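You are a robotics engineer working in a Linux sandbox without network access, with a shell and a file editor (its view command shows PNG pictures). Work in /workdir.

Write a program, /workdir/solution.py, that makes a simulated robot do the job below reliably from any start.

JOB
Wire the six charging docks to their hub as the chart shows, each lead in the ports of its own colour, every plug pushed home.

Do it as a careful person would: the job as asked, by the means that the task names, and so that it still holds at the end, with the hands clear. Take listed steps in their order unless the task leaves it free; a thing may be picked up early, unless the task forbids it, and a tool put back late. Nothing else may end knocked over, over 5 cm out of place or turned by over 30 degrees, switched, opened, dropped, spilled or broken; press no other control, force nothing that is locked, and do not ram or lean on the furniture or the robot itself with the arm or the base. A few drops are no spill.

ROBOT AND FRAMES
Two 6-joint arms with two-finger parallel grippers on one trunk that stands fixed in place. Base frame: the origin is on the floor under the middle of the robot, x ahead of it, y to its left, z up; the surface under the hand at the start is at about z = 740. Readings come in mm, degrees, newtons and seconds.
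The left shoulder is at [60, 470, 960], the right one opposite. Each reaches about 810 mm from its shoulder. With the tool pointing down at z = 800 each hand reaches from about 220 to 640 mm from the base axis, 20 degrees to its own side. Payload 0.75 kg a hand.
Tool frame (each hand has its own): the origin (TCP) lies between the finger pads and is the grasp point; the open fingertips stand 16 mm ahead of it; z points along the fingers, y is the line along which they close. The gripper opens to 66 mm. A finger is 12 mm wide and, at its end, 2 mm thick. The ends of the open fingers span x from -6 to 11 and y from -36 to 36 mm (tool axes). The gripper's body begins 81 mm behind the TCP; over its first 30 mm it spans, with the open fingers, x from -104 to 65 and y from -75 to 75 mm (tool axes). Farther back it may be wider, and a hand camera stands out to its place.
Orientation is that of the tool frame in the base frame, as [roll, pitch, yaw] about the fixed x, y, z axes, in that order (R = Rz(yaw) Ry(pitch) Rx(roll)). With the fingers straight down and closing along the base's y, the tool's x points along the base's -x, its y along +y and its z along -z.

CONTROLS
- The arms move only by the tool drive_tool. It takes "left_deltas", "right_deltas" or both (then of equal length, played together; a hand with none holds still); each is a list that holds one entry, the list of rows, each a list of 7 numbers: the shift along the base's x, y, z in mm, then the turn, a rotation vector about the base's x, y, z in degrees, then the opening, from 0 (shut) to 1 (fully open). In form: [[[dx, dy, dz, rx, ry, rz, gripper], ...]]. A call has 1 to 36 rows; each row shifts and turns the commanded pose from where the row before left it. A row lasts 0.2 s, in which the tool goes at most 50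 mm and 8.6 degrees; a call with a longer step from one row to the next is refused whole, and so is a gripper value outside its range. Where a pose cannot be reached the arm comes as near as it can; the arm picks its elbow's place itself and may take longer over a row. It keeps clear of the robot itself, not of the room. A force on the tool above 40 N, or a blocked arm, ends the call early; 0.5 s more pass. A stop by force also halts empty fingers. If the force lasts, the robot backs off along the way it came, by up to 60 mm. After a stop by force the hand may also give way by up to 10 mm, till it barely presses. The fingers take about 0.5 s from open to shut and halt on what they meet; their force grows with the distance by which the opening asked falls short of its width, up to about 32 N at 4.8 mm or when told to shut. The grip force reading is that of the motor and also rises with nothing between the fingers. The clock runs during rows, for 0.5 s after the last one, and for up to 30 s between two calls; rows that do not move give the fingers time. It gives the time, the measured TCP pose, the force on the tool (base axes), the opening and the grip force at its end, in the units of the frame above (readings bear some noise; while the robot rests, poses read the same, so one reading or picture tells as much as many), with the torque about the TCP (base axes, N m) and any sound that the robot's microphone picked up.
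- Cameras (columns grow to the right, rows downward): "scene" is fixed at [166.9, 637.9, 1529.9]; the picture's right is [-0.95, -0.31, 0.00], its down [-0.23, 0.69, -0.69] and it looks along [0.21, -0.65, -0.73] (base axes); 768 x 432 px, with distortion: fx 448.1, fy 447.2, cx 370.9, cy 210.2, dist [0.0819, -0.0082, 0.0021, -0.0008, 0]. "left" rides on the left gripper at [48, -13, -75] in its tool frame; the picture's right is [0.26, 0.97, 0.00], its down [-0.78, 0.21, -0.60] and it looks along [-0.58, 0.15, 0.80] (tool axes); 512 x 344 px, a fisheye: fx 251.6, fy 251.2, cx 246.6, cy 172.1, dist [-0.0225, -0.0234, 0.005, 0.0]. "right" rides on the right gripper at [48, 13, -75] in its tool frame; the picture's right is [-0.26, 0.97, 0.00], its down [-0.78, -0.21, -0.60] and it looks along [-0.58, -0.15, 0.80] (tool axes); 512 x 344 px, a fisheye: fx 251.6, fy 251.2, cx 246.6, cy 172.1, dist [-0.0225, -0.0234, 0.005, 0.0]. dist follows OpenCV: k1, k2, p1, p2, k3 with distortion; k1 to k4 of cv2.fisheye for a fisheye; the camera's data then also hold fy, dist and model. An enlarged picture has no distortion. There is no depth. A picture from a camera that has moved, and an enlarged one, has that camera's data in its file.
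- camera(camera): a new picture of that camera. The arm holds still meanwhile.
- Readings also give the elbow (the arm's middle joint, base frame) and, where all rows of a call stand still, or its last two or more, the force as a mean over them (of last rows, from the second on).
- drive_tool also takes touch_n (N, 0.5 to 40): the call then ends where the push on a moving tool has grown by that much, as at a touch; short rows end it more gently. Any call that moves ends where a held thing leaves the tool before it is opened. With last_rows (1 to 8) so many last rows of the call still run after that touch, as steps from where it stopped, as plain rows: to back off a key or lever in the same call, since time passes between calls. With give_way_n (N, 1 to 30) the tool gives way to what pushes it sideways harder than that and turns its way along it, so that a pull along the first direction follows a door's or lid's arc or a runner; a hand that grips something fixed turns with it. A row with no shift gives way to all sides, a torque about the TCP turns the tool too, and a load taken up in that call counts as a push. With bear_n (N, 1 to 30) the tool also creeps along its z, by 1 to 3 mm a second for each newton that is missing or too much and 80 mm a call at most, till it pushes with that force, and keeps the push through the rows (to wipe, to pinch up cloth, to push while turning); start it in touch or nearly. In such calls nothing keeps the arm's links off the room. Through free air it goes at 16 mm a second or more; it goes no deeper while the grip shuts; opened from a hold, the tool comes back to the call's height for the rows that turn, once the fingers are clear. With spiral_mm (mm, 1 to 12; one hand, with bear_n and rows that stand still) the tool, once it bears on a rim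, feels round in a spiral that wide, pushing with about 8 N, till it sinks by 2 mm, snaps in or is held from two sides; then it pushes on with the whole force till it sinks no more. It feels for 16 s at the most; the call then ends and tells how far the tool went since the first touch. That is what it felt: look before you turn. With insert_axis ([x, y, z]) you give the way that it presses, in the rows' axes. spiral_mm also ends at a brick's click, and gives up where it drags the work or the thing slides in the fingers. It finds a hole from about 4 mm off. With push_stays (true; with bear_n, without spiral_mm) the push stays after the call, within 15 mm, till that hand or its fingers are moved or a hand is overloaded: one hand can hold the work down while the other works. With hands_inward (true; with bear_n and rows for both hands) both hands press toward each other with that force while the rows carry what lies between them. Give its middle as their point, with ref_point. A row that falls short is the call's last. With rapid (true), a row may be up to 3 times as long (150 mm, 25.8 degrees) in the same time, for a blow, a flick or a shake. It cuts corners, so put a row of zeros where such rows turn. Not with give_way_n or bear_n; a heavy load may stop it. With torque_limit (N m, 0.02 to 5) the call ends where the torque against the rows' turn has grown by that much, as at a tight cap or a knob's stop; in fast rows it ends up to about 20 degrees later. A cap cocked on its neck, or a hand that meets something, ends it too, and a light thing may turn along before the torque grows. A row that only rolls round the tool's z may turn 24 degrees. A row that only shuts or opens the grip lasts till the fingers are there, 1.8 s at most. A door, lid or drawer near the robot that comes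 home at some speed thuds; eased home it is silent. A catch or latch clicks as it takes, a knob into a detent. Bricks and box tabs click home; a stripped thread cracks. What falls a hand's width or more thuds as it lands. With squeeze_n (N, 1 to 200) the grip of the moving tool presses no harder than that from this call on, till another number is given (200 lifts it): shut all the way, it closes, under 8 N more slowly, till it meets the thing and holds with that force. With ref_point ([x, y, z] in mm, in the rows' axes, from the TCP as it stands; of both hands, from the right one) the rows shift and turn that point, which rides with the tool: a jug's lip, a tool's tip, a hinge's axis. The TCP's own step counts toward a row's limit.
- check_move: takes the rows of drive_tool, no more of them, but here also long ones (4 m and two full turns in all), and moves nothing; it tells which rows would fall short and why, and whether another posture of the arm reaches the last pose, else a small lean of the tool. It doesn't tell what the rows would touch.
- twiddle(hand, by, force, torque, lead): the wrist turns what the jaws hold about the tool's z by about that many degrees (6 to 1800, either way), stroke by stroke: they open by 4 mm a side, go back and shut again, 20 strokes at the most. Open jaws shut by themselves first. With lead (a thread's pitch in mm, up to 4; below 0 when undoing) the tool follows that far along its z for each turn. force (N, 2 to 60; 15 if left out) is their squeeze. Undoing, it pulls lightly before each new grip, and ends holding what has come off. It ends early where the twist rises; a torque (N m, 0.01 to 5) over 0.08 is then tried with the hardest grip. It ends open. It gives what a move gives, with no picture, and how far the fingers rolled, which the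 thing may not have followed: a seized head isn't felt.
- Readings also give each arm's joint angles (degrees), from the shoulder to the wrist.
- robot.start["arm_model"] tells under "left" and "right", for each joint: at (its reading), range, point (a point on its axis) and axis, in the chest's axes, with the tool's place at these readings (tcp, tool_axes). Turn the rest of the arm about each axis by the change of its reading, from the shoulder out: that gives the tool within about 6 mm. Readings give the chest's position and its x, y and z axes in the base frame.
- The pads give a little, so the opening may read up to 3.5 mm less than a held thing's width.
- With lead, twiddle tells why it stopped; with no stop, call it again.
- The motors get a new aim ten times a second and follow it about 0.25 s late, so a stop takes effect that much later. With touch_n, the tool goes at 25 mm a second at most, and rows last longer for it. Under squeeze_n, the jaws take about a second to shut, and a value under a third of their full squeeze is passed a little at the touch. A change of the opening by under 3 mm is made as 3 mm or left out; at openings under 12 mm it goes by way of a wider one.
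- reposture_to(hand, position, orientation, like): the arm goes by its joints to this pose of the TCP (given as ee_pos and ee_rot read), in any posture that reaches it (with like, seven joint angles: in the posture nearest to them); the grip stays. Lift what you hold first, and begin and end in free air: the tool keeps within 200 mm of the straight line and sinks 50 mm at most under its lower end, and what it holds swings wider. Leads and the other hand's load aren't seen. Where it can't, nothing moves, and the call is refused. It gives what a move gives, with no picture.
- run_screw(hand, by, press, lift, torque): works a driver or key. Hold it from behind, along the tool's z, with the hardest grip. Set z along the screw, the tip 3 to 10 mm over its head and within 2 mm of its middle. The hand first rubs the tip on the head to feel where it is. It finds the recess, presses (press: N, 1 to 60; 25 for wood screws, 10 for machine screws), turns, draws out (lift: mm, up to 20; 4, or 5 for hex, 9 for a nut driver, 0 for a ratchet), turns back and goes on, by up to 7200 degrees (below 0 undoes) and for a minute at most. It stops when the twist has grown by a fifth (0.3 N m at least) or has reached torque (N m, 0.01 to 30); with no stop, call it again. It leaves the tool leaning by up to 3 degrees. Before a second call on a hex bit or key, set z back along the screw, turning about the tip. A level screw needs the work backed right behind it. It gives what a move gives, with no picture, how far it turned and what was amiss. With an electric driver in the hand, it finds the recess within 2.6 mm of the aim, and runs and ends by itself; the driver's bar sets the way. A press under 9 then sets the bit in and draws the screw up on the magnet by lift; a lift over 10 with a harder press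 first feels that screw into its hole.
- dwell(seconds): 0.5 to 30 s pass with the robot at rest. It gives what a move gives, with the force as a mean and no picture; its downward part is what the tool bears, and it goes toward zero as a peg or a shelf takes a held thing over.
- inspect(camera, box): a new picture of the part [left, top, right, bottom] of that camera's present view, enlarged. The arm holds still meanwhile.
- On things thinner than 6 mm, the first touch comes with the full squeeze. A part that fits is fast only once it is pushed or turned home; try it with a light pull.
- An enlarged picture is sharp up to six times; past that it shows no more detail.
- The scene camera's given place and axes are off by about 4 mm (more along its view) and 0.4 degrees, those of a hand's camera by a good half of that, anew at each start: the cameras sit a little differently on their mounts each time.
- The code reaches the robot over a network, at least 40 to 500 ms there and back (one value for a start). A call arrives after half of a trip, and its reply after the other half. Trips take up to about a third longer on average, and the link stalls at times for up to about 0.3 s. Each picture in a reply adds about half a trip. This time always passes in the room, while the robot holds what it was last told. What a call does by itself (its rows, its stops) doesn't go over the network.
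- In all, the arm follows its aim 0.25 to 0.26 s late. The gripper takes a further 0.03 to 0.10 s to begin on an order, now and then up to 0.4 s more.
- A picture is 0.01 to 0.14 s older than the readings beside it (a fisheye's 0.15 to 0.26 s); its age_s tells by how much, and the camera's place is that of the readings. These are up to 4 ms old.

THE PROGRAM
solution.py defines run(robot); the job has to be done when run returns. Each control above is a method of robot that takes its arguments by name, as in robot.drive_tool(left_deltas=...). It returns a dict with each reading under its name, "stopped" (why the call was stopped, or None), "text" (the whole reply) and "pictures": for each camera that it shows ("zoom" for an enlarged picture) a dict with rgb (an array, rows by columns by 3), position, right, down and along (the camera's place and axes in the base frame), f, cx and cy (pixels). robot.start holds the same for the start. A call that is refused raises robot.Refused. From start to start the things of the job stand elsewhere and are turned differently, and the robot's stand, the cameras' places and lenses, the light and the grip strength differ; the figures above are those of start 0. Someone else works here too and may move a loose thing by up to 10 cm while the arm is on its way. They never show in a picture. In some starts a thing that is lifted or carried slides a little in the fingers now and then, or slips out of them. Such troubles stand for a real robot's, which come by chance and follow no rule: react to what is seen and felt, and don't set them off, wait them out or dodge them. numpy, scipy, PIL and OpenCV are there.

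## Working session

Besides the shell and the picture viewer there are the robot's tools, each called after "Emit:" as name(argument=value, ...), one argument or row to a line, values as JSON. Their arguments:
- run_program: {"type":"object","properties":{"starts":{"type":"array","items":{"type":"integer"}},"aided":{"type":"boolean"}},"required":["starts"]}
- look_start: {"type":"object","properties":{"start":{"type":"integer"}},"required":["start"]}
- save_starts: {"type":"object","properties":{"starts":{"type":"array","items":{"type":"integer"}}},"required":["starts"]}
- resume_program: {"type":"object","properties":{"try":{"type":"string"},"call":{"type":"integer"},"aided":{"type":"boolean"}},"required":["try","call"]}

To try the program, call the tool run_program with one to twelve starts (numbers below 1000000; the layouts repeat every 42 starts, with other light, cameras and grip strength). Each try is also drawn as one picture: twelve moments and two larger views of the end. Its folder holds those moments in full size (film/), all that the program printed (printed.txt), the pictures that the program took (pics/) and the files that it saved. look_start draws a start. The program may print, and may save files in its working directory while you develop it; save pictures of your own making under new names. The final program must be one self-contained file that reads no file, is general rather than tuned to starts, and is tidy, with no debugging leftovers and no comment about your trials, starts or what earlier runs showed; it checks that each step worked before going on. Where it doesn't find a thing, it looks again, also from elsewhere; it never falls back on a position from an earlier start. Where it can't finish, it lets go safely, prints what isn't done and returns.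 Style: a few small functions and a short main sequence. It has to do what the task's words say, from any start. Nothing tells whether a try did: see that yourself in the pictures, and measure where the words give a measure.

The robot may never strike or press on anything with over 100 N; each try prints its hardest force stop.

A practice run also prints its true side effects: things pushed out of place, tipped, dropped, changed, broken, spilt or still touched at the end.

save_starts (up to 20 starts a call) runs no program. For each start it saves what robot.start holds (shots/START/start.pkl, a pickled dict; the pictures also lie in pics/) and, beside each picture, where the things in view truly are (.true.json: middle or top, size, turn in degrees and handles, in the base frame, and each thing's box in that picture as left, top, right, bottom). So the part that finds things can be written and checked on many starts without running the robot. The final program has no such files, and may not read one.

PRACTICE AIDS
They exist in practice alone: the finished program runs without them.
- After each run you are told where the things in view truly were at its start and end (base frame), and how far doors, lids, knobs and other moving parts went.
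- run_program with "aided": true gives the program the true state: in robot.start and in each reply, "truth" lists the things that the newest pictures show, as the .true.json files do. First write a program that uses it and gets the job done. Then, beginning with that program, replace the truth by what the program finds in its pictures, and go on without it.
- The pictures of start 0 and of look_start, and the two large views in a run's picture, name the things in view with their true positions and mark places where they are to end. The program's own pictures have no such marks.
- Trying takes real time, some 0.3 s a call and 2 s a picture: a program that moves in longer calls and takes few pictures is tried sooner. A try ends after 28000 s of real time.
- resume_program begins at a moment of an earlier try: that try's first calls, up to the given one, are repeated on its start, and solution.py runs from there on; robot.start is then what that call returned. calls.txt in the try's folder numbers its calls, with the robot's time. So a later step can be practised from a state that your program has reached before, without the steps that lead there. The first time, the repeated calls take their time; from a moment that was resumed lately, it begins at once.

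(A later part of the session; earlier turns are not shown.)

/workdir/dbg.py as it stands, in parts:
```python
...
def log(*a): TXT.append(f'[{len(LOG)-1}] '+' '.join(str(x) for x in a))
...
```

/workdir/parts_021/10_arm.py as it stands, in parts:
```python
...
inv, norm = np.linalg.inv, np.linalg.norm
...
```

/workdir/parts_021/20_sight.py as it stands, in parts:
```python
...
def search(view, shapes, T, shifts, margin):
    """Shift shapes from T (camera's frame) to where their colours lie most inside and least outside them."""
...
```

```bash
cd /workdir && sed -n 268,282p runs/021_start20/log.txt | cut -c1-600; echo; sed -n 163,208p runs/021_start24/log.txt | cut -c1-500; echo; sed -n 50,78p runs/021_start25/log.txt | cut -c1-300; echo;  sed -n 146,190p runs/021_start25/log.txt | cut -c1-300; sed -n 376,395p runs/021_start25/log.txt | cut -c1-300; ls runs/021_start25
```

```text
[112] swing left 0 [ -1.95 -11.41 110.83  -0.3   90.6   -1.97]
[112] swing right 0 [39.8  16.47 95.27  8.96 79.08 37.22]
[114] lying purple flat [0.6  0.27 0.99 0.58] [ 327.87 -203.32  743.92] [-1.02  1.47 77.73]
[114] crowded [0.01 0.01 0.01 0.  ] False 0
[114] GRIP ('purple', 'flat') right [25.  0.  0. -1.  0.] 0 780.6
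[114] swing right 0 [ 35.64  14.07 130.18  45.88  23.28 -82.78]
[115] hover 0.99 [-1.39  1.58  1.96  3.03  0.39  0.39]
[115] down 795.0 [0.23 0.15 1.07] F [-10.5 -13.8  19.6] w 28.0  
[115] STOPPED right stopped in row 1 (right hand): the force on the tool passed its limit at 51 N (the readings are from after the stop); the commanded pose is now the measured one ['stopped in row 1 (right hand): the force on the tool passed its limit at 51 N (the readings are from after the stop); the commanded pose is now the measured one']
[115] shut 796.1 [-0.14  1.4   1.55] F [1.  0.9 1.2] w 23.0 stopped in row 1 (right hand): the force on the tool passed its limit at 51 N (the readings are from after the stop); the commanded pose is now the measured one ['stopped in row 1 (right hand): the force on the tool passed its limit at 51 N (the readings are from after the stop); the commanded pose is now the measured one']
[115] SETBACK the fingers missed it or caught something else
[115] swing right 0 [39.44 16.29 95.54  8.89 79.04 36.87]
[117] lying purple flat [0.61 0.33 0.99 0.36] [ 327.61 -202.73  744.22] [-8.33  0.67 78.  ]
[117] crowded [0. 0. 0. 0.] False 1
[117] GRIP ('purple', 'flat') right [30.   -6.66  0.   -5.    0.  ] 0 809.2

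[74] swing right 0 [ 29.05   3.59 113.35   6.89  75.28  26.54]
[76] lying green round [0.96 0.36] [ 335.49 -305.26  745.48] [   2.27    0.55 -125.14]
[76] crowded [0.   0.   0.06 0.  ] False 0
[76] GRIP ('green', 'round') right [25.  0.  0. -1.  0.] 0 399.4
[76] swing right 0 [ 36.07  26.89 106.89  -8.28  70.27 165.65]
[77] hover 0.97 [ -4.11  -3.79   1.8  -11.02 -14.16   0.13]
[77] down 411.0 [ 0.06 -0.84  3.75] F [-6.1 -2.9 10.4] w 22.2  
[77] shut 412.6 [ 1.21 -1.55  3.9 ] F [-3.  -1.9  8.4] w 15.8  
[78] swing right 40 [ 37.07  14.07 132.5  -49.59  20.03  83.15]
[79] held [0.66 0.66 0.61 0.57 0.36] [-2.71  0.59  0.15 -1.02 -5.78  0.23] 10.9
[80] port [ 1.63  0.02 -0.22] [0.92 1.   0.91]
[80]   from [-14.08   0.98   0.03   0.07   0.11   0.05]
[80]   push 0 0 [-8.27  0.84 -1.41] [-6.7 -1.   2.7] 
[80]   push 8 0 [-7.84  0.09 -1.15] [-14.2   0.1   5.4] 
[80]   push 14 0 [-7.73  0.1  -1.46] [-22.7  -0.2   6.2] 
[80]   push 19 0 [-7.54 -0.12 -1.56] [-24.    2.5   4.6] 
[80]   push 23 0 [-7.38 -0.46 -1.98] [-27.5   4.6   2.8] 
[80]   push 25 1.5 [-7.29 -0.56 -1.89] [-25.2   5.8  -9.8] 
[80]   push 27 -1.5 [-6.41 -0.75 -2.16] [-29.8   1.8   2.7] 
[80]   push 29 1 [-6.3  -1.09 -2.08] [-25.9   5.1  -9.1] 
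[80]   push 31 -1 [-4.61 -1.28 -2.39] [-32.6   4.2   2.5] 
[81] held [0.45 0.5  0.32 0.45 0.31] [-4.04  0.06 -1.86 -0.83 -9.96 -0.3 ] 10.9
[81] lay down [-130.   -0.  -24.] [ 0.    0.   -0.97] True False
[81] swing right 0 [ 40.04   3.77 146.37 -57.78  19.17  94.52]
[81] SETBACK the port is out of reach as the plug sits in the fingers
[81] swing right 0 [ 27.42  10.99 127.28 -31.65  22.54  55.73]
[82] port [1.64 0.26 0.05] [1.  1.  0.7]
[82] home? 0.07 [-6.13 -0.21 -0.02  0.22  0.03 -0.34] [0.06 0.  ]
[82] swing right 0 [ 24.32   4.86 111.69   5.83  76.13  22.26]
[84] lying green round [0.99 0.52] [ 327.61 -352.66  744.33] [ -6.21   0.64 -35.66]
[84] crowded [0.01 0.01 0.01 0.01] False 0
[84] GRIP ('green', 'round') right [25.  0.  0. -1.  0.] 0 468.9
[84] swing right 0 [ 41.22   8.07 140.36 -46.31  34.71 116.29]
[85] hover 0.98 [ 4.61 -3.77 -0.68 -0.43 -5.97  0.74]
[85] down 480.4 [0.72 0.43 5.2 ] F [-8.1 -2.8 21.9] w 24.6  
[85] STOPPED right stopped in row 1 (right hand): the force on the tool passed its limit at 54 N (the readings are from after the stop); the commanded pose is now the measured one ['stopped in row 1 (right hand): the force on the tool passed its limit at 54 N (the readings are from after the stop); the commanded pose is now the measured one']
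[85] shut 481.3 [ 0.91 -0.18  5.4 ] F [ 0.5 -0.6  2.3] w 18.7 stopped in row 1 (right hand): the force on the tool passed its limit at 54 N (the readings are from after the stop); the commanded pose is now the measured one ['stopped in row 1 (right hand): the force on the tool passed its limit at 54 N (the readings are from after the stop); the commanded pose is now the measured one']
[85] SETBACK the fingers missed it or caught something else
[85] swing right 0 [ 27.42  10.99 127.28 -31.65  22.54  55.73]
[86] port [1.36 0.37 0.25] [1.   1.   0.65]
[86] home? 0.06 [-5.82  0.37 -0.02  0.73  0.04  0.53] [0.06 0.  ]
[86] swing right 0 [ 19.9    3.41 113.59   4.82  76.06  18.17]
[88] lying green round [1.   0.53] [ 327.93 -353.6   745.95] [  4.89  -1.09 -35.25]
[88] crowded [0.02 0.02 0.02 0.02] False 1
[88] GRIP ('green', 'round') right [30.  0.  0. -5.  0.] 0 495.3
[88] swing right 0 [ 45.48   9.17 141.61 -54.44  37.36 127.35]

[31] dock blue 0.98 [  1.81 345.13   1.24] [1.   1.   0.74]
[32] dock red 1.0 [  0.87 175.52   1.36] [1.   1.   0.74]
[33] dock yellow 0.99 [  0.86 260.28   1.74] [1. 1. 1.]
[33] swing left 0 [ 36.26  54.34  29.33   8.51 107.36  37.97]
[35] lying blue flat [0.44 0.35 0.98 0.63] [468.62  68.53 743.77] [  5.19   0.38 -97.51]
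[35] crowded [0.   0.   0.   0.03] False 0
[35] GRIP ('blue', 'flat') left [25. 12.  0. -1.  0.] 0 103.7
[35] swing left 40 [ 38.82  39.42  83.25  25.98  37.   -79.5 ]
[36] hover 0.99 [-0.69 -0.11  0.72 -1.85  5.1  -0.24]
[36] down 117.6 [-0.1  -0.72  3.92] F [-6.5  7.  13.3] w 35.6  
[36] shut 119.7 [ 2.92 -2.38  4.97] F [-1.6 -0.1  2.2] w 16.3  
[37] swing left 40 [ 54.3   40.57  81.93 -28.41  45.87  71.85]
[38] held [0.89] [ 0.1  -1.36  2.83  1.72 -1.09 -0.1 ] 16.1
[39] port [1.95 1.11 0.09] [1.   0.68 0.97]
[39]   from [-14.34  -0.31  -0.54  -0.09  -0.01   0.17]
[39]   push 0 0 [-8.35 -1.07  2.01] [-8.3  8.1  4.4] 
[39]   push 8 0 [-6.21 -0.45  2.02] [-13.1   1.4   2.4] 
[39]   push 14 0 [-4.42 -0.75  1.73] [-23.9   4.1   3.4] 
[39]   push 19 0 [-4.18 -0.98  1.71] [-30.9   6.1   5.2] 
[39]   push 23 0 [-3.98 -1.18  1.61] [-31.2   4.    5.7] 
[39]   push 25 1.5 [-3.89 -1.19  1.62] [-30.   -0.5   4. ] 
[39]   push 27 -1.5 [-2.41 -1.24  1.36] [-29.4   2.6   3.6] 
[39]   push 29 1 [-2.01 -1.34  1.26] [-34.2   5.1   2.2] 
[39]   push 29 -1 [-1.71 -1.43  1.36] [-35.1   6.2   4.7] 
[39] swing left 0 [ 52.64  47.74  61.88 -23.52  56.82  62.9 ]
[40] port [-0.06  0.35  0.92] [0.81 1.   0.  ]
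[40] home? 0.51 [ 0.33  0.12  0.1  -0.48  0.21 -0.14] [0.5  0.83]
[40] RESULT ('blue', 'flat') True
[40] swing left 0 [ 11.49   8.03 107.45   2.81  78.08  10.55]

[65] lying green flat [0.28 0.3  0.96 0.71] [393.19 -26.45 742.14] [-3.07 -0.71 96.81]
[65] crowded [0.01 0.01 0.01 0.02] False 0
[65] GRIP ('green', 'flat') right [25.  0.  0. -1.  0.] 0 334.8
[65] swing right 0 [ 45.8   40.03  81.83  27.6   45.26 -68.47]
[66] hover 0.99 [-0.11  2.56  2.18  1.9   3.3   1.53]
[66] down 346.4 [0.87 0.67 3.26] F [-0.4 -1.8  1.7] w 27.1  
[66] shut 348.1 [0.98 1.56 3.45] F [-3.9 -3.6  0.6] w 15.8  
[67] swing right 40 [ 52.16  36.74  90.42 -30.58  41.23  73.73]
[68] held [0.91] [-0.56  0.29  0.76  0.26 -0.25  0.29] 15.8
[69] port [ 1.48 -0.74 -0.52] [1.   0.88 0.82]
[69]   from [-15.1   -0.45  -0.26   0.04   0.17   0.14]
[69]   push 0 0 [-9.81  2.29 -1.  ] [-7.4 -7.9  2.2] 
[69]   push 8 0 [-9.61  2.09 -1.1 ] [-15.1  -4.6   2.8] 
[69]   push 14 0 [-9.52  1.89 -1.19] [-21.9  -3.    2.3] 
[69]   push 19 0 [-9.23  1.59 -1.09] [-28.8  -3.9   2.8] 
[69]   push 23 0 [-9.13  1.48 -1.18] [-29.1   1.2   5.3] 
[69]   push 25 1.5 [-9.13  1.08 -0.87] [-26.2   1.5  -8.7] 
[69]   push 27 -1.5 [-9.03  1.28 -1.18] [-34.1  -5.6   4. ] 
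[69]   push 27 1 [-9.03  1.28 -1.28] [-32.4  -3.1   7.6] 
[69]   push 27 -1 [-9.03  1.38 -1.38] [-33.5  -3.1   7.4] 
[70] held [0.89] [-0.85  0.33  0.89  0.03 -0.27  0.73] 15.8
[71] port [ 1.37 -0.62 -0.52] [0.98 0.88 0.77]
[71]   from [-15.17   0.49   0.06   0.06   0.03   0.21]
[71]   push 0 0 [-9.71  2.24 -0.47] [-9.4 -7.3  2.8] 
[71]   push 8 0 [-9.53  1.94 -0.57] [-14.2  -2.1   3.9] 
[71]   push 14 0 [-9.44  1.74 -0.57] [-22.8  -5.    2.3] 
[71]   push 19 0 [-9.24  1.74 -0.76] [-27.7  -1.7   4.6] 
[71]   push 23 0 [-9.24  1.84 -0.86] [-31.5  -2.4   5.2] 
[71]   push 23 1.5 [-9.25  1.54 -0.56] [-23.9   4.9  -5.8] 
[71]   push 25 -1.5 [-9.23  1.93 -0.86] [-34.6  -6.2   7. ] 
[71]   push 25 1 [-9.23  1.83 -0.96] [-31.7  -2.2   6. ] 
[71]   push 25 -1 [-9.23  1.93 -1.06] [-34.2  -6.5   6.5] 
[72] held [0.91] [-0.89  0.31  0.89 -0.03 -0.64  0.65] 15.8
[73] port [ 1.51 -0.72 -0.64] [1.   0.9  0.82]
[73]   from [-13.78   1.09  -0.27   0.12  -0.03  -0.03]
[73]   push 0 0 [-9.61  1.05  0.11] [-6.7 -6.5  3. ] 
[73]   push 8 0 [-6.84 -0.08  0.4 ] [-14.3  -6.5   3. ] 
[73]   push 14 0 [-4.68 -0.6   0.2 ] [-22.3  -5.3   2.1] 
[73]   push 19 0 [-0.71 -0.64 -0.31] [-27.6  -5.8   3.9] ['heard: snap']
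[73]   push 19 0 [-0.53 -0.54 -0.31] [-31.1  -8.2   5.4] 
[73] swing right 0 [ 50.43  42.09  72.67 -24.69  51.55  63.96]
[74] port [-0.28 -0.78  0.37] [0.81 1.   0.  ]
[74] home? 0.51 [ 0.97 -0.21  0.12  0.66  0.25  0.72] [0.52 0.94]
[74] RESULT ('green', 'flat') True
[74] swing right 0 [27.74 13.97 98.99  6.51 79.36 25.8 ]
[133] home? 0.48 [ 0.34  0.17 -0.05  0.13 -0.1  -0.49] [0.45 0.94]
[133] RESULT ('red', 'flat') True
[133] swing left 0 [ 52.64  47.74  61.88 -23.52  56.82  62.9 ]
[134] port [-0.14  0.2   1.03] [0.76 1.   0.  ]
[134] home? 0.26 [-0.47  1.53 -0.02  0.17  0.18 -4.39] [0.55 0.94]
[134] PRESS ('blue', 'flat') 16.1
[134]   push 0 0 [-0.23 -0.83  3.85] [-12.9  13.2   8.2] 
[134]   push 8 0 [ 0.09 -0.81  3.65] [-15.5   1.4   8.8] 
[134]   push 14 0 [ 1.3  -0.41  3.65] [-20.3   1.    7.5] 
[134]   push 19 0 [ 1.6  -0.3   3.55] [-27.3   4.1   7.2] 
[134]   push 23 0 [ 1.7  -0.4   3.45] [-36.   10.    8.3] 
[134]   push 23 1.5 [ 1.71 -0.3   3.55] [-32.6   7.3   5.9] 
[134]   push 23 -1.5 [ 1.81 -0.3   3.45] [-34.8  10.3   7. ] 
[134]   push 23 1 [ 1.82 -0.3   3.45] [-29.7   1.2   8.9] 
[134]   push 25 -1 [ 2.02 -0.39  3.46] [-36.3  10.4   9. ] 
[134] swing left 0 [ 52.64  47.74  61.88 -23.52  56.82  62.9 ]
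[135] port [-0.11  0.33  1.02] [0.81 1.   0.  ]
[135] home? 0.5 [ 0.55  0.04 -0.08  0.4  -0.04  0.04] [0.51 0.94]
[135] RESULT ('blue', 'flat') True
[135] swing left 0 [ 46.4   35.16  85.42 -25.71  44.51  62.16]
calls.txt
film
film.png
log.pkl
log.txt
pics
printed.txt
solution.py
```

```bash
cd /workdir && cat > t21.py <<'E'
import re,glob,numpy as np
rows=[]
for f in sorted(glob.glob('runs/02[01]_start*/log.txt')):
    L=open(f).read().split('\n')
    for i,l in enumerate(L):
        m=re.match(r'\[\d+\] down \S+ \[(.*?)\] F \[(.*?)\] w (\S+)',l)
        if m:
            d=np.array(m[1].split(),float);F=np.array(m[2].split(),float)
            nxt=[x for x in L[i+1:i+4] if ' shut ' in x]
            if nxt:
                n=re.search(r'shut \S+ \[(.*?)\] F \[(.*?)\] w (\S+)',nxt[0])
                rows.append((F[2],np.linalg.norm(F),d[2],float(m[3]),np.linalg.norm(np.array(n[2].split(),float)),float(n[3]),'stopped' in nxt[0],f[5:16]))
rows.sort()
print(len(rows))
for r in rows[-40:]: print([round(float(x),1) if not isinstance(x,(str,bool)) else x for x in r])
print(np.percentile([r[0] for r in rows],[5,25,50,75,95]))
E
python3 t21.py
```

```text
355
[10.9, 11.6, 1.2, 22.8, 6.8, 11.9, False, '021_start22']
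[11.1, 12.2, 1.8, 21.8, 8.4, 11.9, False, '020_start7/']
[11.2, 13.8, 3.3, 34.3, 2.6, 15.9, False, '020_start5/']
[11.4, 14.7, 1.7, 21.8, 12.9, 12.0, False, '021_start22']
[11.6, 12.7, 1.4, 23.1, 14.3, 11.9, False, '021_start25']
[11.7, 12.5, -0.7, 23.8, 11.1, 12.0, False, '021_start21']
[11.7, 14.4, -0.5, 23.8, 9.2, 11.9, False, '020_start8/']
[11.7, 15.2, 0.4, 35.9, 4.2, 16.3, False, '020_start8/']
[11.9, 13.7, 3.7, 17.3, 7.3, 0.6, False, '021_start24']
[12.0, 12.5, 3.7, 35.8, 8.6, 15.7, False, '021_start6/']
[12.0, 14.8, 2.6, 34.0, 3.0, 15.9, False, '020_start11']
[12.3, 16.5, 3.2, 22.1, 11.7, 11.8, False, '021_start6/']
[12.5, 15.5, 4.5, 25.8, 6.0, 15.8, False, '020_start7/']
[12.7, 14.6, 0.5, 22.4, 12.8, 11.9, False, '021_start8/']
[12.7, 15.6, 2.6, 24.4, 5.9, 11.9, False, '021_start25']
[12.8, 17.1, 5.7, 33.4, 12.2, 16.1, False, '020_start3/']
[13.2, 16.5, 0.6, 23.0, 9.6, 12.0, False, '021_start20']
[13.3, 16.4, 3.9, 35.6, 2.7, 16.3, False, '021_start25']
[13.8, 15.4, 3.5, 21.6, 8.2, 11.7, False, '020_start5/']
[14.0, 17.8, 1.0, 28.2, 13.6, 15.8, False, '021_start8/']
[14.1, 16.8, 2.9, 35.8, 6.0, 16.0, False, '021_start23']
[14.2, 17.6, 1.5, 27.9, 8.5, 16.0, False, '021_start16']
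[14.3, 15.0, 2.4, 23.8, 12.9, 12.2, False, '021_start9/']
[14.4, 15.8, 2.1, 21.8, 14.8, 12.0, False, '021_start23']
[14.7, 16.5, 2.4, 21.6, 14.4, 11.9, False, '020_start13']
[15.6, 16.2, 3.8, 31.8, 15.1, 11.8, False, '021_start24']
[15.9, 20.9, 4.2, 26.3, 5.3, 15.7, False, '021_start6/']
[16.2, 18.0, -1.4, 18.3, 2.2, 0.9, False, '021_start8/']
[17.3, 19.4, 4.6, 35.7, 15.8, 15.8, False, '021_start24']
[17.4, 21.6, 2.8, 25.4, 5.6, 16.1, False, '021_start14']
[17.7, 19.6, 4.1, 17.0, 10.7, 2.2, False, '021_start24']
[17.8, 21.4, 3.6, 16.5, 2.9, 2.2, False, '021_start24']
[17.9, 20.5, 8.7, 21.8, 13.7, 11.6, False, '020_start0/']
[18.2, 19.0, 1.1, 23.7, 22.9, 11.9, False, '021_start22']
[18.3, 19.9, 1.4, 22.0, 15.6, 11.8, False, '021_start20']
[19.6, 26.2, 1.1, 28.0, 1.8, 23.0, True, '021_start20']
[19.9, 22.1, 4.4, 21.9, 13.9, 11.8, False, '021_start24']
[21.9, 23.5, 5.2, 24.6, 2.4, 18.7, True, '021_start24']
[22.6, 26.0, 4.3, 22.6, 17.9, 10.9, False, '021_start24']
[25.5, 26.2, 4.1, 21.8, 11.1, 11.8, False, '021_start24']
[ 0.07  1.4   3.4   7.75 14.23]
```

```bash
cd /workdir && grep -E " shut " runs/0{17,19,20,21}_start*/log.txt | grep -E "w (-?[0-3]\.[0-9]) " | cut -c1-140; sed -n 123,150p runs/021_start24/log.txt | cut -c1-200
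```

```text
runs/017_start10/log.txt:[418] shut 1184.9 [-0.45  1.65 -0.11] F [ 0.1 -1.7 -0.1] w 1.5  
runs/017_start19/log.txt:[102] shut 588.4 [ 9.94 -7.32 15.06] F [-3.7  0.3 16. ] w 0.0  
runs/019_start0/log.txt:[60] shut 199.8 [4.17 0.54 5.31] F [-0.5  0.4  3.4] w 0.0  
runs/019_start0/log.txt:[63] shut 221.9 [2.37 0.15 5.92] F [-3.2  0.1  2.8] w 0.0  
runs/020_start0/log.txt:[59] shut 296.2 [ 4.32 -0.33  5.11] F [-2.4 -0.5  5.7] w 0.0  
runs/021_start0/log.txt:[67] shut 330.4 [-0.34  0.13 -3.22] F [-1.8 -1.7  3.3] w 1.4  
runs/021_start0/log.txt:[79] shut 422.2 [ 1.46 -1.51  2.72] F [-3.8  3.5  1.5] w 2.0  
runs/021_start23/log.txt:[73] shut 376.5 [ 1.63 -2.77  2.68] F [ 0.9 -2.3  2.9] w 2.2  
runs/021_start24/log.txt:[61] shut 281.2 [ 0.86 -0.01  4.28] F [-4.6 -3.5  9. ] w 2.2  
runs/021_start24/log.txt:[65] shut 313.0 [2.2  0.03 3.85] F [-1.3 -1.1  7.1] w 0.6  
runs/021_start24/log.txt:[68] shut 337.7 [ 1.25 -0.3   3.83] F [-2.1 -0.9 10.1] w 0.3  
runs/021_start24/log.txt:[118] shut 722.5 [ 0.73 -0.38  3.39] F [-2.8  2.9  2. ] w 1.9  
runs/021_start24/log.txt:[149] shut 963.3 [ 1.81 -0.26  3.7 ] F [-2.3 -0.9  1.5] w 2.2  
runs/021_start6/log.txt:[54] shut 213.5 [0.8  0.94 2.84] F [-4.6 -0.8  3.3] w 1.4  
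runs/021_start6/log.txt:[174] shut 939.8 [-0.81  1.79  3.36] F [-2.5 -3.7  1.5] w 0.8  
runs/021_start6/log.txt:[191] shut 1084.0 [ 1.78 -3.45  5.49] F [ 1.  -2.4  1.4] w 1.4  
runs/021_start6/log.txt:[203] shut 1182.5 [ 0.81 -2.29  1.53] F [-1.7  4.   2.5] w 1.1  
runs/021_start8/log.txt:[75] shut 366.9 [ 1.59 -0.26 -0.15] F [1.7 0.6 1.3] w 2.2  
runs/021_start8/log.txt:[197] shut 1190.8 [ 0.28  0.65 -0.54] F [-2.9 -3.   1.1] w 0.9  
runs/021_start8/log.txt:[210] shut 1305.8 [ 1.35  0.98 -0.76] F [-0.7 -0.6  2. ] w 0.9  
runs/021_start9/log.txt:[74] shut 396.0 [ 1.62 -2.48  4.17] F [ 2.  -3.8  2.4] w 2.5  
[57] swing right 0 [ 16.66  -0.04 117.92   4.07  75.39  15.14]
[58] swing right 0 [-2.57 13.5  99.67 -0.59 80.61 -2.44]
[60] lying green round [0.98 0.49] [ 407.84 -487.62  744.64] [  1.69  -1.7  -90.92]
[60] crowded [0.06 0.   0.   0.23] True 0
[60] DRAW ('green', 'round') right 30 176 [20  0  0  0  0] [ 346.94 -364.42  746.  ] [ 350.88 -294.93  746.  ] [ 310.34 -157.8   746.  ]
[60] swing right 40 [ 33.08   8.74 136.91 -36.52  32.7  100.75]
[61] down 279.5 [ 0.82 -0.54  4.08] F [-7.2 -4.5 17.7] w 17.0  
[61] shut 281.2 [ 0.86 -0.01  4.28] F [-4.6 -3.5  9. ] w 2.2  
[61] drawn 287.9 [-0.72 -0.9  29.08] F [-0.4  0.1  0. ] w 2.2  
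[62] swing right 0 [ 26.75  10.96 103.35   6.31  78.14  24.74]
[64] lying green round [0.96 0.56] [ 373.18 -299.17  746.05] [  2.2    2.14 -93.17]
[64] crowded [0.18 0.19 0.15 0.14] True 0
[64] DRAW ('green', 'round') right 10 129 [20  0  0  0  0] [ 357.23 -240.33  746.  ] [ 326.9  -234.52  746.  ] [ 290.23 -183.29  746.  ]
[64] swing right 0 [ 48.02  24.76 109.06 -22.64  55.88 125.56]
[65] down 311.3 [ 0.82 -1.17  3.74] F [-4.8 -4.8 11.9] w 17.3  
[65] shut 313.0 [2.2  0.03 3.85] F [-1.3 -1.1  7.1] w 0.6  
[65] SETBACK the fingers missed it or caught something else
[65] swing right 0 [24.8  14.09 98.81  5.85 79.72 23.08]
[67] lying green round [0.96 0.56] [ 372.87 -298.51  745.61] [  2.    -0.28 -93.39]
[67] crowded [0.19 0.18 0.14 0.16] True 1
[67] DRAW ('green', 'round') right 10 123 [20  0  0  0  0] [ 357.53 -239.45  746.  ] [ 326.9  -234.52  746.  ] [ 290.15 -183.35  746.  ]
[67] swing right 0 [ 48.05  24.91 108.78 -22.54  56.07 125.71]
[68] down 336.0 [ 1.74 -0.43  3.71] F [-1.7 -3.9  7.9] w 17.9  
[68] shut 337.7 [ 1.25 -0.3   3.83] F [-2.1 -0.9 10.1] w 0.3  
[68] SETBACK the fingers missed it or caught something else
[68] swing right 0 [24.9  14.09 98.81  5.88 79.71 23.18]
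[70] lying green round [0.96 0.35] [ 373.03 -298.22  746.04] [  2.22   1.18 -93.65]
[70] crowded [0.19 0.18 0.14 0.15] True 2
```

```bash
cd /workdir && cat e2.py; ls runs | tail -8; cat runs/023*/printed.txt | cut -c1-220 | head -40; cat mkres.py
```

```text
def state(b,key,t):
    look_down(b,b.last_seen[key])
    m=min(blots(b,key[0]),key=lambda m:norm(m-b.last_seen[key]))
    match,kind,plug,view=examine(b,key[0],['flat'],m)
    print(t,round(match,2),plug[:3,3],rpy(plug)); return plug
def run(robot):
    try:
        b=restore(robot,'right',[('orange','flat'),('orange','round')]); key=('green','flat'); r=b.arms[1]; l=b.arms[0]
        r.pad_depths=[3.0]; r.pad_sides=[0.0]
        b.last_seen[key]=np.array([458,-251,746.])
        for y in (-120,-40,40):
            plug=state(b,key,'before')
            if abs(roll_of(plug))<45: break
            for grip in (Grip(10),Grip(25),Grip(0)):
                q=reach_down(b,r,levelled(plug)@grip.tool(),b.home)
                if q is not None: break
            b.travel(r,q); pick(r,key,plug,grip); print('w',r.get('grip_width'))
            for x,lean in product((370,395,345),(42,-42)):
                place=pose([x,y,746.],turn([0,0,80])); goal=place@grip._replace(lean=lean).tool(18)
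                q=b.posture(r,[raised(goal),goal],30,0,b.home)
                if q is not None: break
            print('place',x,y,lean,q)
            b.travel(r,q)
            r.move(raised(goal,5),speed=8,free=False); show(r,goal,'low'); TAG[0]='low'; r.look()
            r.grip(30); show(r,goal,'open'); TAG[0]='open'; r.look(place[:3,3],80)
            r.move(goal@pose([0,0,-25]),raised(goal@pose([0,0,-25]),40),speed=10); TAG[0]='up'; r.look(place[:3,3],80)
            b.last_seen[key]=place[:3,3]
        state(b,key,'after'); look_down(b,[380,-200])
    finally: save()
021_start23
021_start24
021_start25
021_start6
021_start8
021_start9
022_start6
023_start6
before 0.84 [ 458.13 -251.74  744.28] [90.21 -0.42 -2.39]
w 10.9
place 370 -120 -42 [ 63.77  27.63 114.58 -73.61  37.52  41.22]
before 0.93 [ 392.3  -122.    746.61] [-0.12 -2.41 92.84]
after 0.89 [ 392.47 -121.84  746.23] [-0.12 -0.63 92.32]
{'GRIP': 0, '  from': 0, 'SETBACK': 0, 'STOPPED': 0, 'PRESS': 0, 'lay down': 0, 'RAKE': 0, 'DRAW': 0, 'REFUSED': 0, 'snap': 0}
"""mkres.py RUN START : writes res_state.py (bench state of that try, for experiments with resume_program)"""
import sys,re,pickle,base64
from solution import *
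run,start=sys.argv[1],int(sys.argv[2])
L=load(run); s=pickle.load(open(f'shots/{start}/start.pkl','rb'))
s={k:v for k,v in s.items() if k not in('pictures','truth')}|{'pictures':{c:{k:v for k,v in s['pictures'][c].items() if k!='rgb'} for c in('left','right')}}
x=np.array(re.findall(r'adjust \[([^\]]*)\]',open(f'runs/{run}/log.txt').read())[-1].split(),float)
d=dict(start=s,x=x,hub=L[0]['hub'],ports=L[0]['ports'])
open('res_state.py','w').write(f'''
import base64
STATE=pickle.loads(base64.b64decode({base64.b64encode(pickle.dumps(d))!r}))
class Proxy:
    def __init__(s,r,start): s.r=r; s.start=start
    def __getattr__(s,k): return getattr(s.r,k)
def restore(robot,side,home=()):
    st=STATE['start']
    for p in st['pictures'].values(): p['rgb']=np.zeros((344,512,3),np.uint8)
    b=Bench(Proxy(robot,st)); b.hub=STATE['hub']; b.ports=STATE['ports']
    r=robot.dwell(seconds=0.5)
    for a,(e,m) in zip(b.arms,STATE['x'][3:].reshape(-1,2,6)):
        a.reading=r; a.error=e; a.mount=nudged(a.read_mount,m); a.aim=a.read_tool(); a.opening=float(np.clip(a.get('grip_width'),0,66))
        if a.side==side: b.at_work=a
    for k in home: b.home[k]=0; b.latched.add(k); b.pushed.append(k)
    return b
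''')
```

```bash
cd /workdir && for s in 6 8; do echo "=== $s"; grep -nE "GRIP|DRAW|SETBACK|RAKE|PRESS|STOPPED|lay down|lying green|RESULT \('green|PASS| shut " runs/021_start$s/log.txt | cut -c1-170 | awk 'NR>=1' | grep -vE "GRIP \('(red|blue|yellow|purple|orange)" | head -75; done
```

```text
=== 6
38:[20] lying green flat [0.47 0.34 0.95 0.68] [ 428.66 -189.37  741.22] [ -0.34  -4.67 108.47]
61:[36] shut 106.3 [0.23 2.13 3.87] F [-1.  -1.3  8.4] w 15.7  
85:[47] shut 163.8 [0.2  0.23 3.17] F [-6.4 -0.8  9.8] w 11.8  
101:[53] lying green flat [0.42 0.2  1.   0.59] [ 427.27 -195.71  740.91] [ -0.91  -0.82 112.01]
103:[53] DRAW ('green', 'flat') right 10 157 [20  0  0  0  0] [ 448.03 -253.1   746.  ] [ 372.63 -249.71  746.  ] [ 327.82 -294.    746.  ]
106:[54] shut 213.5 [0.8  0.94 2.84] F [-4.6 -0.8  3.3] w 1.4  
109:[57] lying green flat [0.83 0.49 0.5  0.35 0.3  0.13 0.34 0.14 0.85 0.59] [ 458.56 -250.92  745.5 ] [89.95 -0.09 -2.51]
111:[57] GRIP ('green', 'flat') right [20.  0.  0. -1.  0.] None 229.7
115:[58] shut 241.2 [1.74 0.86 1.93] F [-1.7 -0.7  2.1] w 10.9  
116:[59] lay down [-105.    0.  -24.] [0.   0.   0.32] True True
120:[61] lying green round [0.95 0.49 0.51 0.2 ] [389.66 -61.97 747.61] [20.37 -1.12 11.66]
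122:[63] lying green round [0.98 0.57 0.54 0.3 ] [ 456.12 -354.48  742.22] [  5.22  -0.15 -89.07]
124:[65] lying green round [0.94 0.27 0.46 0.06] [389.99 -62.54 748.49] [23.74 -4.43 11.98]
126:[67] lying green round [0.98 0.54 0.58 0.16] [ 455.42 -354.31  743.18] [  3.59  -1.31 -89.27]
129:[70] lying green round [0.84 0.52 0.61 0.2  0.54 0.1  0.58 0.14 0.84 0.16] [390.33 -62.17 745.67] [11.54 -1.28 10.99]
131:[72] lying green round [0.98 0.5  0.57 0.28] [ 455.85 -354.42  742.94] [  4.32  -1.71 -89.27]
149:[84] lying green round [ 0.2   0.08  0.15  0.05  0.08 -0.08  0.05 -0.06  0.11 -0.  ] [352.12 -65.38 745.79] [ -0.51   0.04 178.76]
159:[90] SETBACK it was not found
160:[90] RESULT ('green', 'flat') False
163:[92] lying green round [0.98 0.55 0.53 0.19] [ 455.87 -354.37  742.97] [  5.51  -2.1  -89.41]
165:[92] GRIP ('green', 'round') right [25.  0.  0. -1.  0.] 0 362.1
169:[93] shut 375.9 [0.14 0.28 3.65] F [-4.3 -1.1  6.9] w 11.8  
182:[97] RESULT ('green', 'round') True
191:[100] shut 423.7 [ 1.99 -2.71  4.37] F [-1.8  2.4  7.2] w 16.0  
212:[107] shut 470.9 [ 1.29 -0.8   1.75] F [ 0.2  0.8 -0.4] w 11.8  
236:[114] shut 523.3 [ 1.15 -1.47  2.14] F [-0.7  0.3  0.4] w 15.7  
258:[122] shut 572.6 [ 1.63 -1.95  1.34] F [-1.2  1.6  0.7] w 11.8  
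280:[129] shut 620.1 [-0.7   1.94  3.29] F [2.4 6.2 6.9] w 15.7  
302:[136] shut 670.6 [0.7  0.34 0.68] F [-2.2 -1.1  8.5] w 11.8  
323:[143] shut 716.7 [0.94 2.85 4.57] F [-2.8 -4.2  1.7] w 15.7  
343:[150] shut 762.8 [-1.07 -0.94  3.34] F [-3.8 -2.5 11.2] w 11.8  
357:[154] PASS
359:[156] lying green flat [0.47 0.23 0.4  0.14 0.46 0.12 0.84 0.54] [389.26 -59.37 747.38] [94.62  0.63  1.82]
361:[156] GRIP ('green', 'flat') left [20.  0.  0. -1.  0.] None 702.1
366:[157] shut 811.7 [ 0.97 -1.91  4.35] F [-2.2  4.4  0.7] w 10.9  
367:[158] lay down [-105.  -30.  -24.] [ 0.    0.   45.32] True True
371:[160] lying green flat [0.95 0.29] [ 396.8  -110.44  744.49] [-6.94 -1.19 14.8 ]
373:[160] GRIP ('green', 'flat') right [25.   -5.55  0.   -1.    0.  ] 0 831.3
377:[161] shut 842.8 [1.5  0.83 4.48] F [-3.3 -2.9  2.6] w 10.9  
380:[163] lay down [-105.    0.  -24.] [0.   0.   0.32] True True
382:[163] SETBACK it doesn't sit well in the fingers
384:[165] lying green flat [0.44 0.29 0.42 0.15 0.52 0.16 0.84 0.53] [386.68 -61.23 747.36] [94.04  1.99  4.42]
386:[165] GRIP ('green', 'flat') right [10.  0.  0. -5.  0.] None 865.1
390:[166] shut 876.5 [ 0.93 -0.34  1.96] F [-3.1 -3.   1. ] w 10.9  
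391:[167] lay down [-105.  -30.  -24.] [0.   0.   0.32] True True
394:[169] lying green flat [0.43 0.38 0.48 0.15 0.54 0.14 0.84 0.48] [389.3  -94.4  747.13] [97.12 -0.56 -0.05]
396:[169] GRIP ('green', 'flat') right [20.  0.  0. -1.  0.] None 896.7
400:[170] shut 908.0 [0.12 2.36 2.03] F [1.8 1.8 3.1] w 10.9  
401:[171] lay down [-105.    0.  -24.] [0.   0.   0.32] True True
405:[173] lying green flat [0.47 0.24 0.46 0.12 0.54 0.12 0.84 0.48] [390.81 -65.31 746.5 ] [95.55 -2.5   3.37]
407:[173] DRAW ('green', 'flat') right 8 65 [20  0  0  0  0] [336.99 -75.15 746.  ] [346.31  -9.85 746.  ] [311.89  33.04 746.  ]
410:[174] shut 939.8 [-0.81  1.79  3.36] F [-2.5 -3.7  1.5] w 0.8  
411:[174] SETBACK the fingers missed it or caught something else
413:[176] lying green flat [0.47 0.21 0.21 0.47 0.48 0.11 0.84 0.5 ] [390.94 -63.15 747.22] [95.89  0.16  1.67]
415:[176] RAKE ('green', 'flat') right 20 [390.94 -63.15 747.22]
419:[178] lying green flat [0.56 0.33 0.4  0.25 0.41 0.25 0.85 0.56] [359.46 -55.2  744.65] [90.7   0.88 16.7 ]
421:[178] GRIP ('green', 'flat') right [20.  0.  0. -1.  0.] None 969.4
425:[179] shut 980.8 [1.1  1.28 3.8 ] F [0.3 0.4 0.7] w 10.9  
426:[180] lay down [-105.  -30.  -24.] [0.   0.   0.32] True True
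430:[182] lying green flat [0.45 0.26 0.49 0.24 0.52 0.24 0.85 0.17] [388.08 -90.82 745.89] [95.23 -2.34  5.03]
432:[182] GRIP ('green', 'flat') right [10.  0.  0. -5.  0.] None 1000.3
436:[183] shut 1011.4 [0.63 2.03 1.57] F [1.6 3.4 2.3] w 10.9  
437:[184] lay down [-105.   30.  -24.] [0.   0.   0.32] True True
440:[186] lying green flat [0.62 0.25 0.51 0.16 0.46 0.19 0.84 0.51] [388.8  -33.8  746.24] [90.81  0.49 15.04]
442:[186] GRIP ('green', 'flat') left [20.  0.  0. -1.  0.] None 828.3
447:[187] shut 1046.3 [0.69 0.21 0.92] F [-2.9  6.   1.2] w 10.9  
448:[188] lay down [-105.  -30.  -24.] [  0.     0.   -44.68] True True
452:[190] lying green flat [0.53 0.36 0.46 0.11 0.41 0.11 0.84 0.13] [ 393.25 -104.56  744.28] [ 89.26  -1.3  -38.5 ]
454:[190] DRAW ('green', 'flat') left 8 66 [20  0  0  0  0] [345.4  -79.51 746.  ] [346.47 -39.85 746.  ] [314.25   4.72 746.  ]
458:[191] shut 1084.0 [ 1.78 -3.45  5.49] F [ 1.  -2.4  1.4] w 1.4  
462:[194] lying green flat [0.51 0.34 0.47 0.24 0.47 0.18 0.4  0.72] [346.67 -11.15 748.19] [89.43 -2.36  7.56]
464:[194] GRIP ('green', 'flat') right [20.  0.  0. -5.  0.] None 1100.8
468:[195] shut 1111.6 [1.41 1.18 2.82] F [-1.3 -3.   1.5] w 10.9  
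469:[196] lay down [-105.    0.  -24.] [0.   0.   0.32] True True
473:[198] lying green flat [0.64 0.33 0.48 0.17 0.5  0.23 0.84 0.49] [391.29 -66.59 746.9 ] [ 99.26   0.4  -26.07]
=== 8
42:[21] lying green flat [0.65 0.33 0.97 0.61] [ 438.74 -272.14  743.1 ] [-4.39 -3.64 86.88]
65:[37] shut 119.0 [5.21 1.55 1.4 ] F [-1.5 -1.6  6.5] w 15.8  
95:[53] shut 190.0 [ 3.42 -0.85  0.04] F [-5.2  1.9  5.3] w 11.9  
116:[60] shut 249.1 [0.75 0.2  0.3 ] F [-5.8 -5.   2.4] w 15.8  
139:[68] shut 308.0 [ 1.58 -1.67  1.7 ] F [-4.   4.1  3.3] w 11.9  
155:[74] lying green flat [0.59 0.41 0.95 0.38] [ 438.87 -271.91  745.54] [-1.79 -0.34 86.38]
157:[74] DRAW ('green', 'flat') right 6 47 [20  0  0  0  0] [ 442.15 -318.36  746.  ] [ 369.95 -307.88  746.  ] [ 328.28 -329.63  746.  ]
160:[75] shut 366.9 [ 1.59 -0.26 -0.15] F [1.7 0.6 1.3] w 2.2  
163:[78] lying green round [0.55 0.92 0.56 0.38] [ 362.87 -296.6   746.06] [ 1.06 -1.56 41.13]
165:[80] lying green round [1.   0.38 0.39 0.39] [ 407.89 -612.15  745.77] [  8.51  -1.24 -92.76]
168:[83] lying green flat [0.84 0.35 0.62 0.32 0.46 0.23 0.49 0.24 0.84 0.53] [ 362.28 -297.29  743.77] [90.78  0.02 40.79]
170:[83] GRIP ('green', 'flat') right [10.  0.  0. -1.  0.] None 395.4
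174:[84] shut 408.6 [ 1.63  0.03 -1.28] F [-3.5 -2.2  2.1] w 11.0  
175:[85] lay down [-105.    0.  -24.] [ 0.    0.   -0.61] True True
178:[87] lying green round [0.89 0.54 0.41 0.29] [ 391.05 -211.82  745.92] [-2.95  0.38 36.93]
180:[89] lying green round [0.97 0.54 0.45 0.24] [ 397.53 -548.68  743.65] [  3.56  -1.11 -89.34]
183:[92] lying green round [0.87 0.2  0.28 0.46] [ 391.47 -211.79  744.99] [-4.73 -0.69 36.75]
185:[94] lying green round [0.98 0.35 0.51 0.25] [ 397.49 -548.8   743.1 ] [  2.26  -1.71 -89.4 ]
188:[97] lying green round [0.92 0.26 0.51 0.27] [ 390.45 -211.84  745.84] [-3.82 -0.45 37.54]
190:[99] lying green round [0.97 0.34 0.63 0.29] [ 397.53 -548.85  743.48] [  3.36  -0.28 -89.33]
210:[115] SETBACK it was not found
211:[115] RESULT ('green', 'flat') False
214:[117] lying green round [0.97 0.53 0.56 0.29] [ 397.81 -548.62  743.27] [  3.54  -0.74 -89.3 ]
216:[117] GRIP ('green', 'round') right [25.  0.  0. -1.  0.] -15 529.4
220:[118] shut 542.9 [ 2.28 -1.21  0.53] F [-4.3  0.7 12. ] w 11.9  
232:[122] RESULT ('green', 'round') True
240:[125] shut 591.1 [-0.04 -2.1   0.24] F [-1.  -2.3  6.1] w 15.8  
262:[132] shut 644.5 [-0.75 -0.49  1.11] F [-2.2  3.7  5.4] w 11.9  
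284:[139] shut 701.0 [0.18 0.53 1.34] F [-7.  -3.9 11. ] w 15.8  
305:[146] shut 755.0 [0.05 0.09 0.5 ] F [-2.5  1.   7.4] w 11.9  
326:[153] shut 805.2 [-0.15  1.65 -0.39] F [-1.8 -3.3  2.6] w 15.8  
349:[160] shut 861.7 [0.21 0.63 0.76] F [-3.9 -6.6  0.5] w 11.9  
363:[164] PASS
366:[166] lying green flat [0.41 0.39 0.35 0.02 0.48 0.   0.84 0.34] [ 391.07 -212.95  748.  ] [85.6   0.58 38.42]
368:[166] GRIP ('green', 'flat') right [20.  0.  0. -1.  0.] None 907.7
372:[167] shut 921.4 [ 1.42 -0.89 -1.38] F [0.2 0.1 0.6] w 11.0  
373:[168] lay down [-105.    0.  -24.] [ 0.    0.   -0.61] True True
377:[170] lying green flat [0.61 0.27 0.45 0.15 0.39 0.14 0.82 0.54] [ 395.68 -200.25  742.56] [89.5  -3.22 21.02]
379:[170] GRIP ('green', 'flat') right [20.  0.  0. -1.  0.] None 945.4
383:[171] shut 958.7 [ 0.13 -0.06 -1.27] F [-1.9 -1.5  1.4] w 11.0  
384:[172] lay down [-105.    0.  -24.] [ 0.    0.   -0.61] True True
388:[174] lying green flat [0.58 0.32 0.43 0.18 0.39 0.17 0.85 0.54] [ 400.32 -201.02  744.19] [88.57 -0.18 16.3 ]
390:[174] GRIP ('green', 'flat') right [10.  0.  0. -5.  0.] None 981.0
394:[175] shut 994.0 [ 1.42  0.6  -1.92] F [-2.3 -1.5  0.7] w 10.8  
395:[176] lay down [-105.   30.  -24.] [ 0.    0.   -0.61] True True
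398:[178] lying green flat [0.61 0.39 0.43 0.14 0.39 0.13 0.4  0.82] [ 396.46 -177.95  746.48] [88.32 -0.53  8.04]
400:[178] GRIP ('green', 'flat') right [20.  0.  0. -1.  0.] None 1016.5
404:[179] shut 1029.7 [ 2.16  1.47 -0.84] F [-0.1 -0.9  0.3] w 11.0  
405:[180] lay down [-105.    0.  -24.] [ 0.    0.   -0.61] True True
409:[182] lying green flat [0.62 0.33 0.41 0.11 0.45 0.17 0.83 0.53] [ 395.78 -209.22  745.97] [88.31 -2.02 -4.55]
411:[182] RAKE ('green', 'flat') right 20 [ 395.78 -209.22  745.97]
415:[184] lying green flat [0.51 0.38 0.36 0.1  0.4  0.13 0.84 0.34] [ 365.73 -198.61  746.14] [89.62 -0.14 10.39]
417:[184] GRIP ('green', 'flat') right [20.  0.  0. -1.  0.] None 1072.6
421:[185] shut 1085.8 [ 1.53  2.32 -1.3 ] F [0.1 1.2 2.1] w 11.0  
422:[186] lay down [-105.  -30.  -24.] [ 0.    0.   -0.61] True True
426:[188] lying green flat [0.62 0.24 0.48 0.27 0.4  0.23 0.83 0.45] [ 392.89 -233.03  745.8 ] [ 91.39   0.24 -19.72]
428:[188] GRIP ('green', 'flat') right [20.  0.  0. -1.  0.] None 1107.1
432:[189] shut 1119.9 [ 1.47  1.99 -1.43] F [-1.9 -2.3  0.3] w 10.8  
433:[190] lay down [-105.   30.  -24.] [ 0.    0.   -0.61] True True
437:[192] lying green flat [0.32 0.59 0.41 0.17 0.48 0.2  0.85 0.35] [ 395.19 -182.95  745.97] [89.78 -0.51  3.51]
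439:[192] GRIP ('green', 'flat') right [10.  0.  0. -5.  0.] None 1141.4
443:[193] shut 1154.3 [-0.11 -0.75 -1.72] F [-0.4  0.  -0.3] w 10.8  
444:[194] lay down [-105.    0.  -24.] [ 0.    0.   -0.61] True True
447:[196] lying green flat [0.58 0.21 0.44 0.21 0.39 0.09 0.83 0.45] [ 391.69 -212.99  746.28] [ 88.98  -1.03 -15.47]
449:[196] DRAW ('green', 'flat') right 8 35 [10  0  0  0  0] [ 340.16 -213.97  746.  ] [ 346.56 -157.62  746.  ] [ 311.81 -114.99  746.  ]
452:[197] shut 1190.8 [ 0.28  0.65 -0.54] F [-2.9 -3.   1.1] w 0.9  
453:[197] SETBACK the fingers missed it or caught something else
455:[199] lying green flat [0.57 0.25 0.44 0.13 0.44 0.12 0.85 0.27] [ 393.31 -213.74  746.49] [ 89.19  -0.61 -17.79]
457:[199] RAKE ('green', 'flat') right 20 [ 393.31 -213.74  746.49]
461:[201] lying green flat [0.41 0.4  0.43 0.26 0.51 0.25 0.85 0.53] [ 317.93 -218.63  748.37] [89.78  0.13 22.71]
463:[201] GRIP ('green', 'flat') right [20.  0.  0. -1.  0.] None 1223.1
467:[202] shut 1236.4 [ 0.27  0.68 -1.21] F [-0.9 -0.1  4. ] w 10.8  
468:[203] lay down [-105.    0.  -24.] [ 0.    0.   -0.61] True True
472:[205] lying green flat [ 0.65  0.27  0.39 -0.01  0.36  0.05  0.84  0.27] [ 392.14 -211.31  746.21] [ 88.74  -0.81 -14.56]
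474:[205] GRIP ('green', 'flat') right [ 0.  0.  0. -1.  0.] None 1257.8
```

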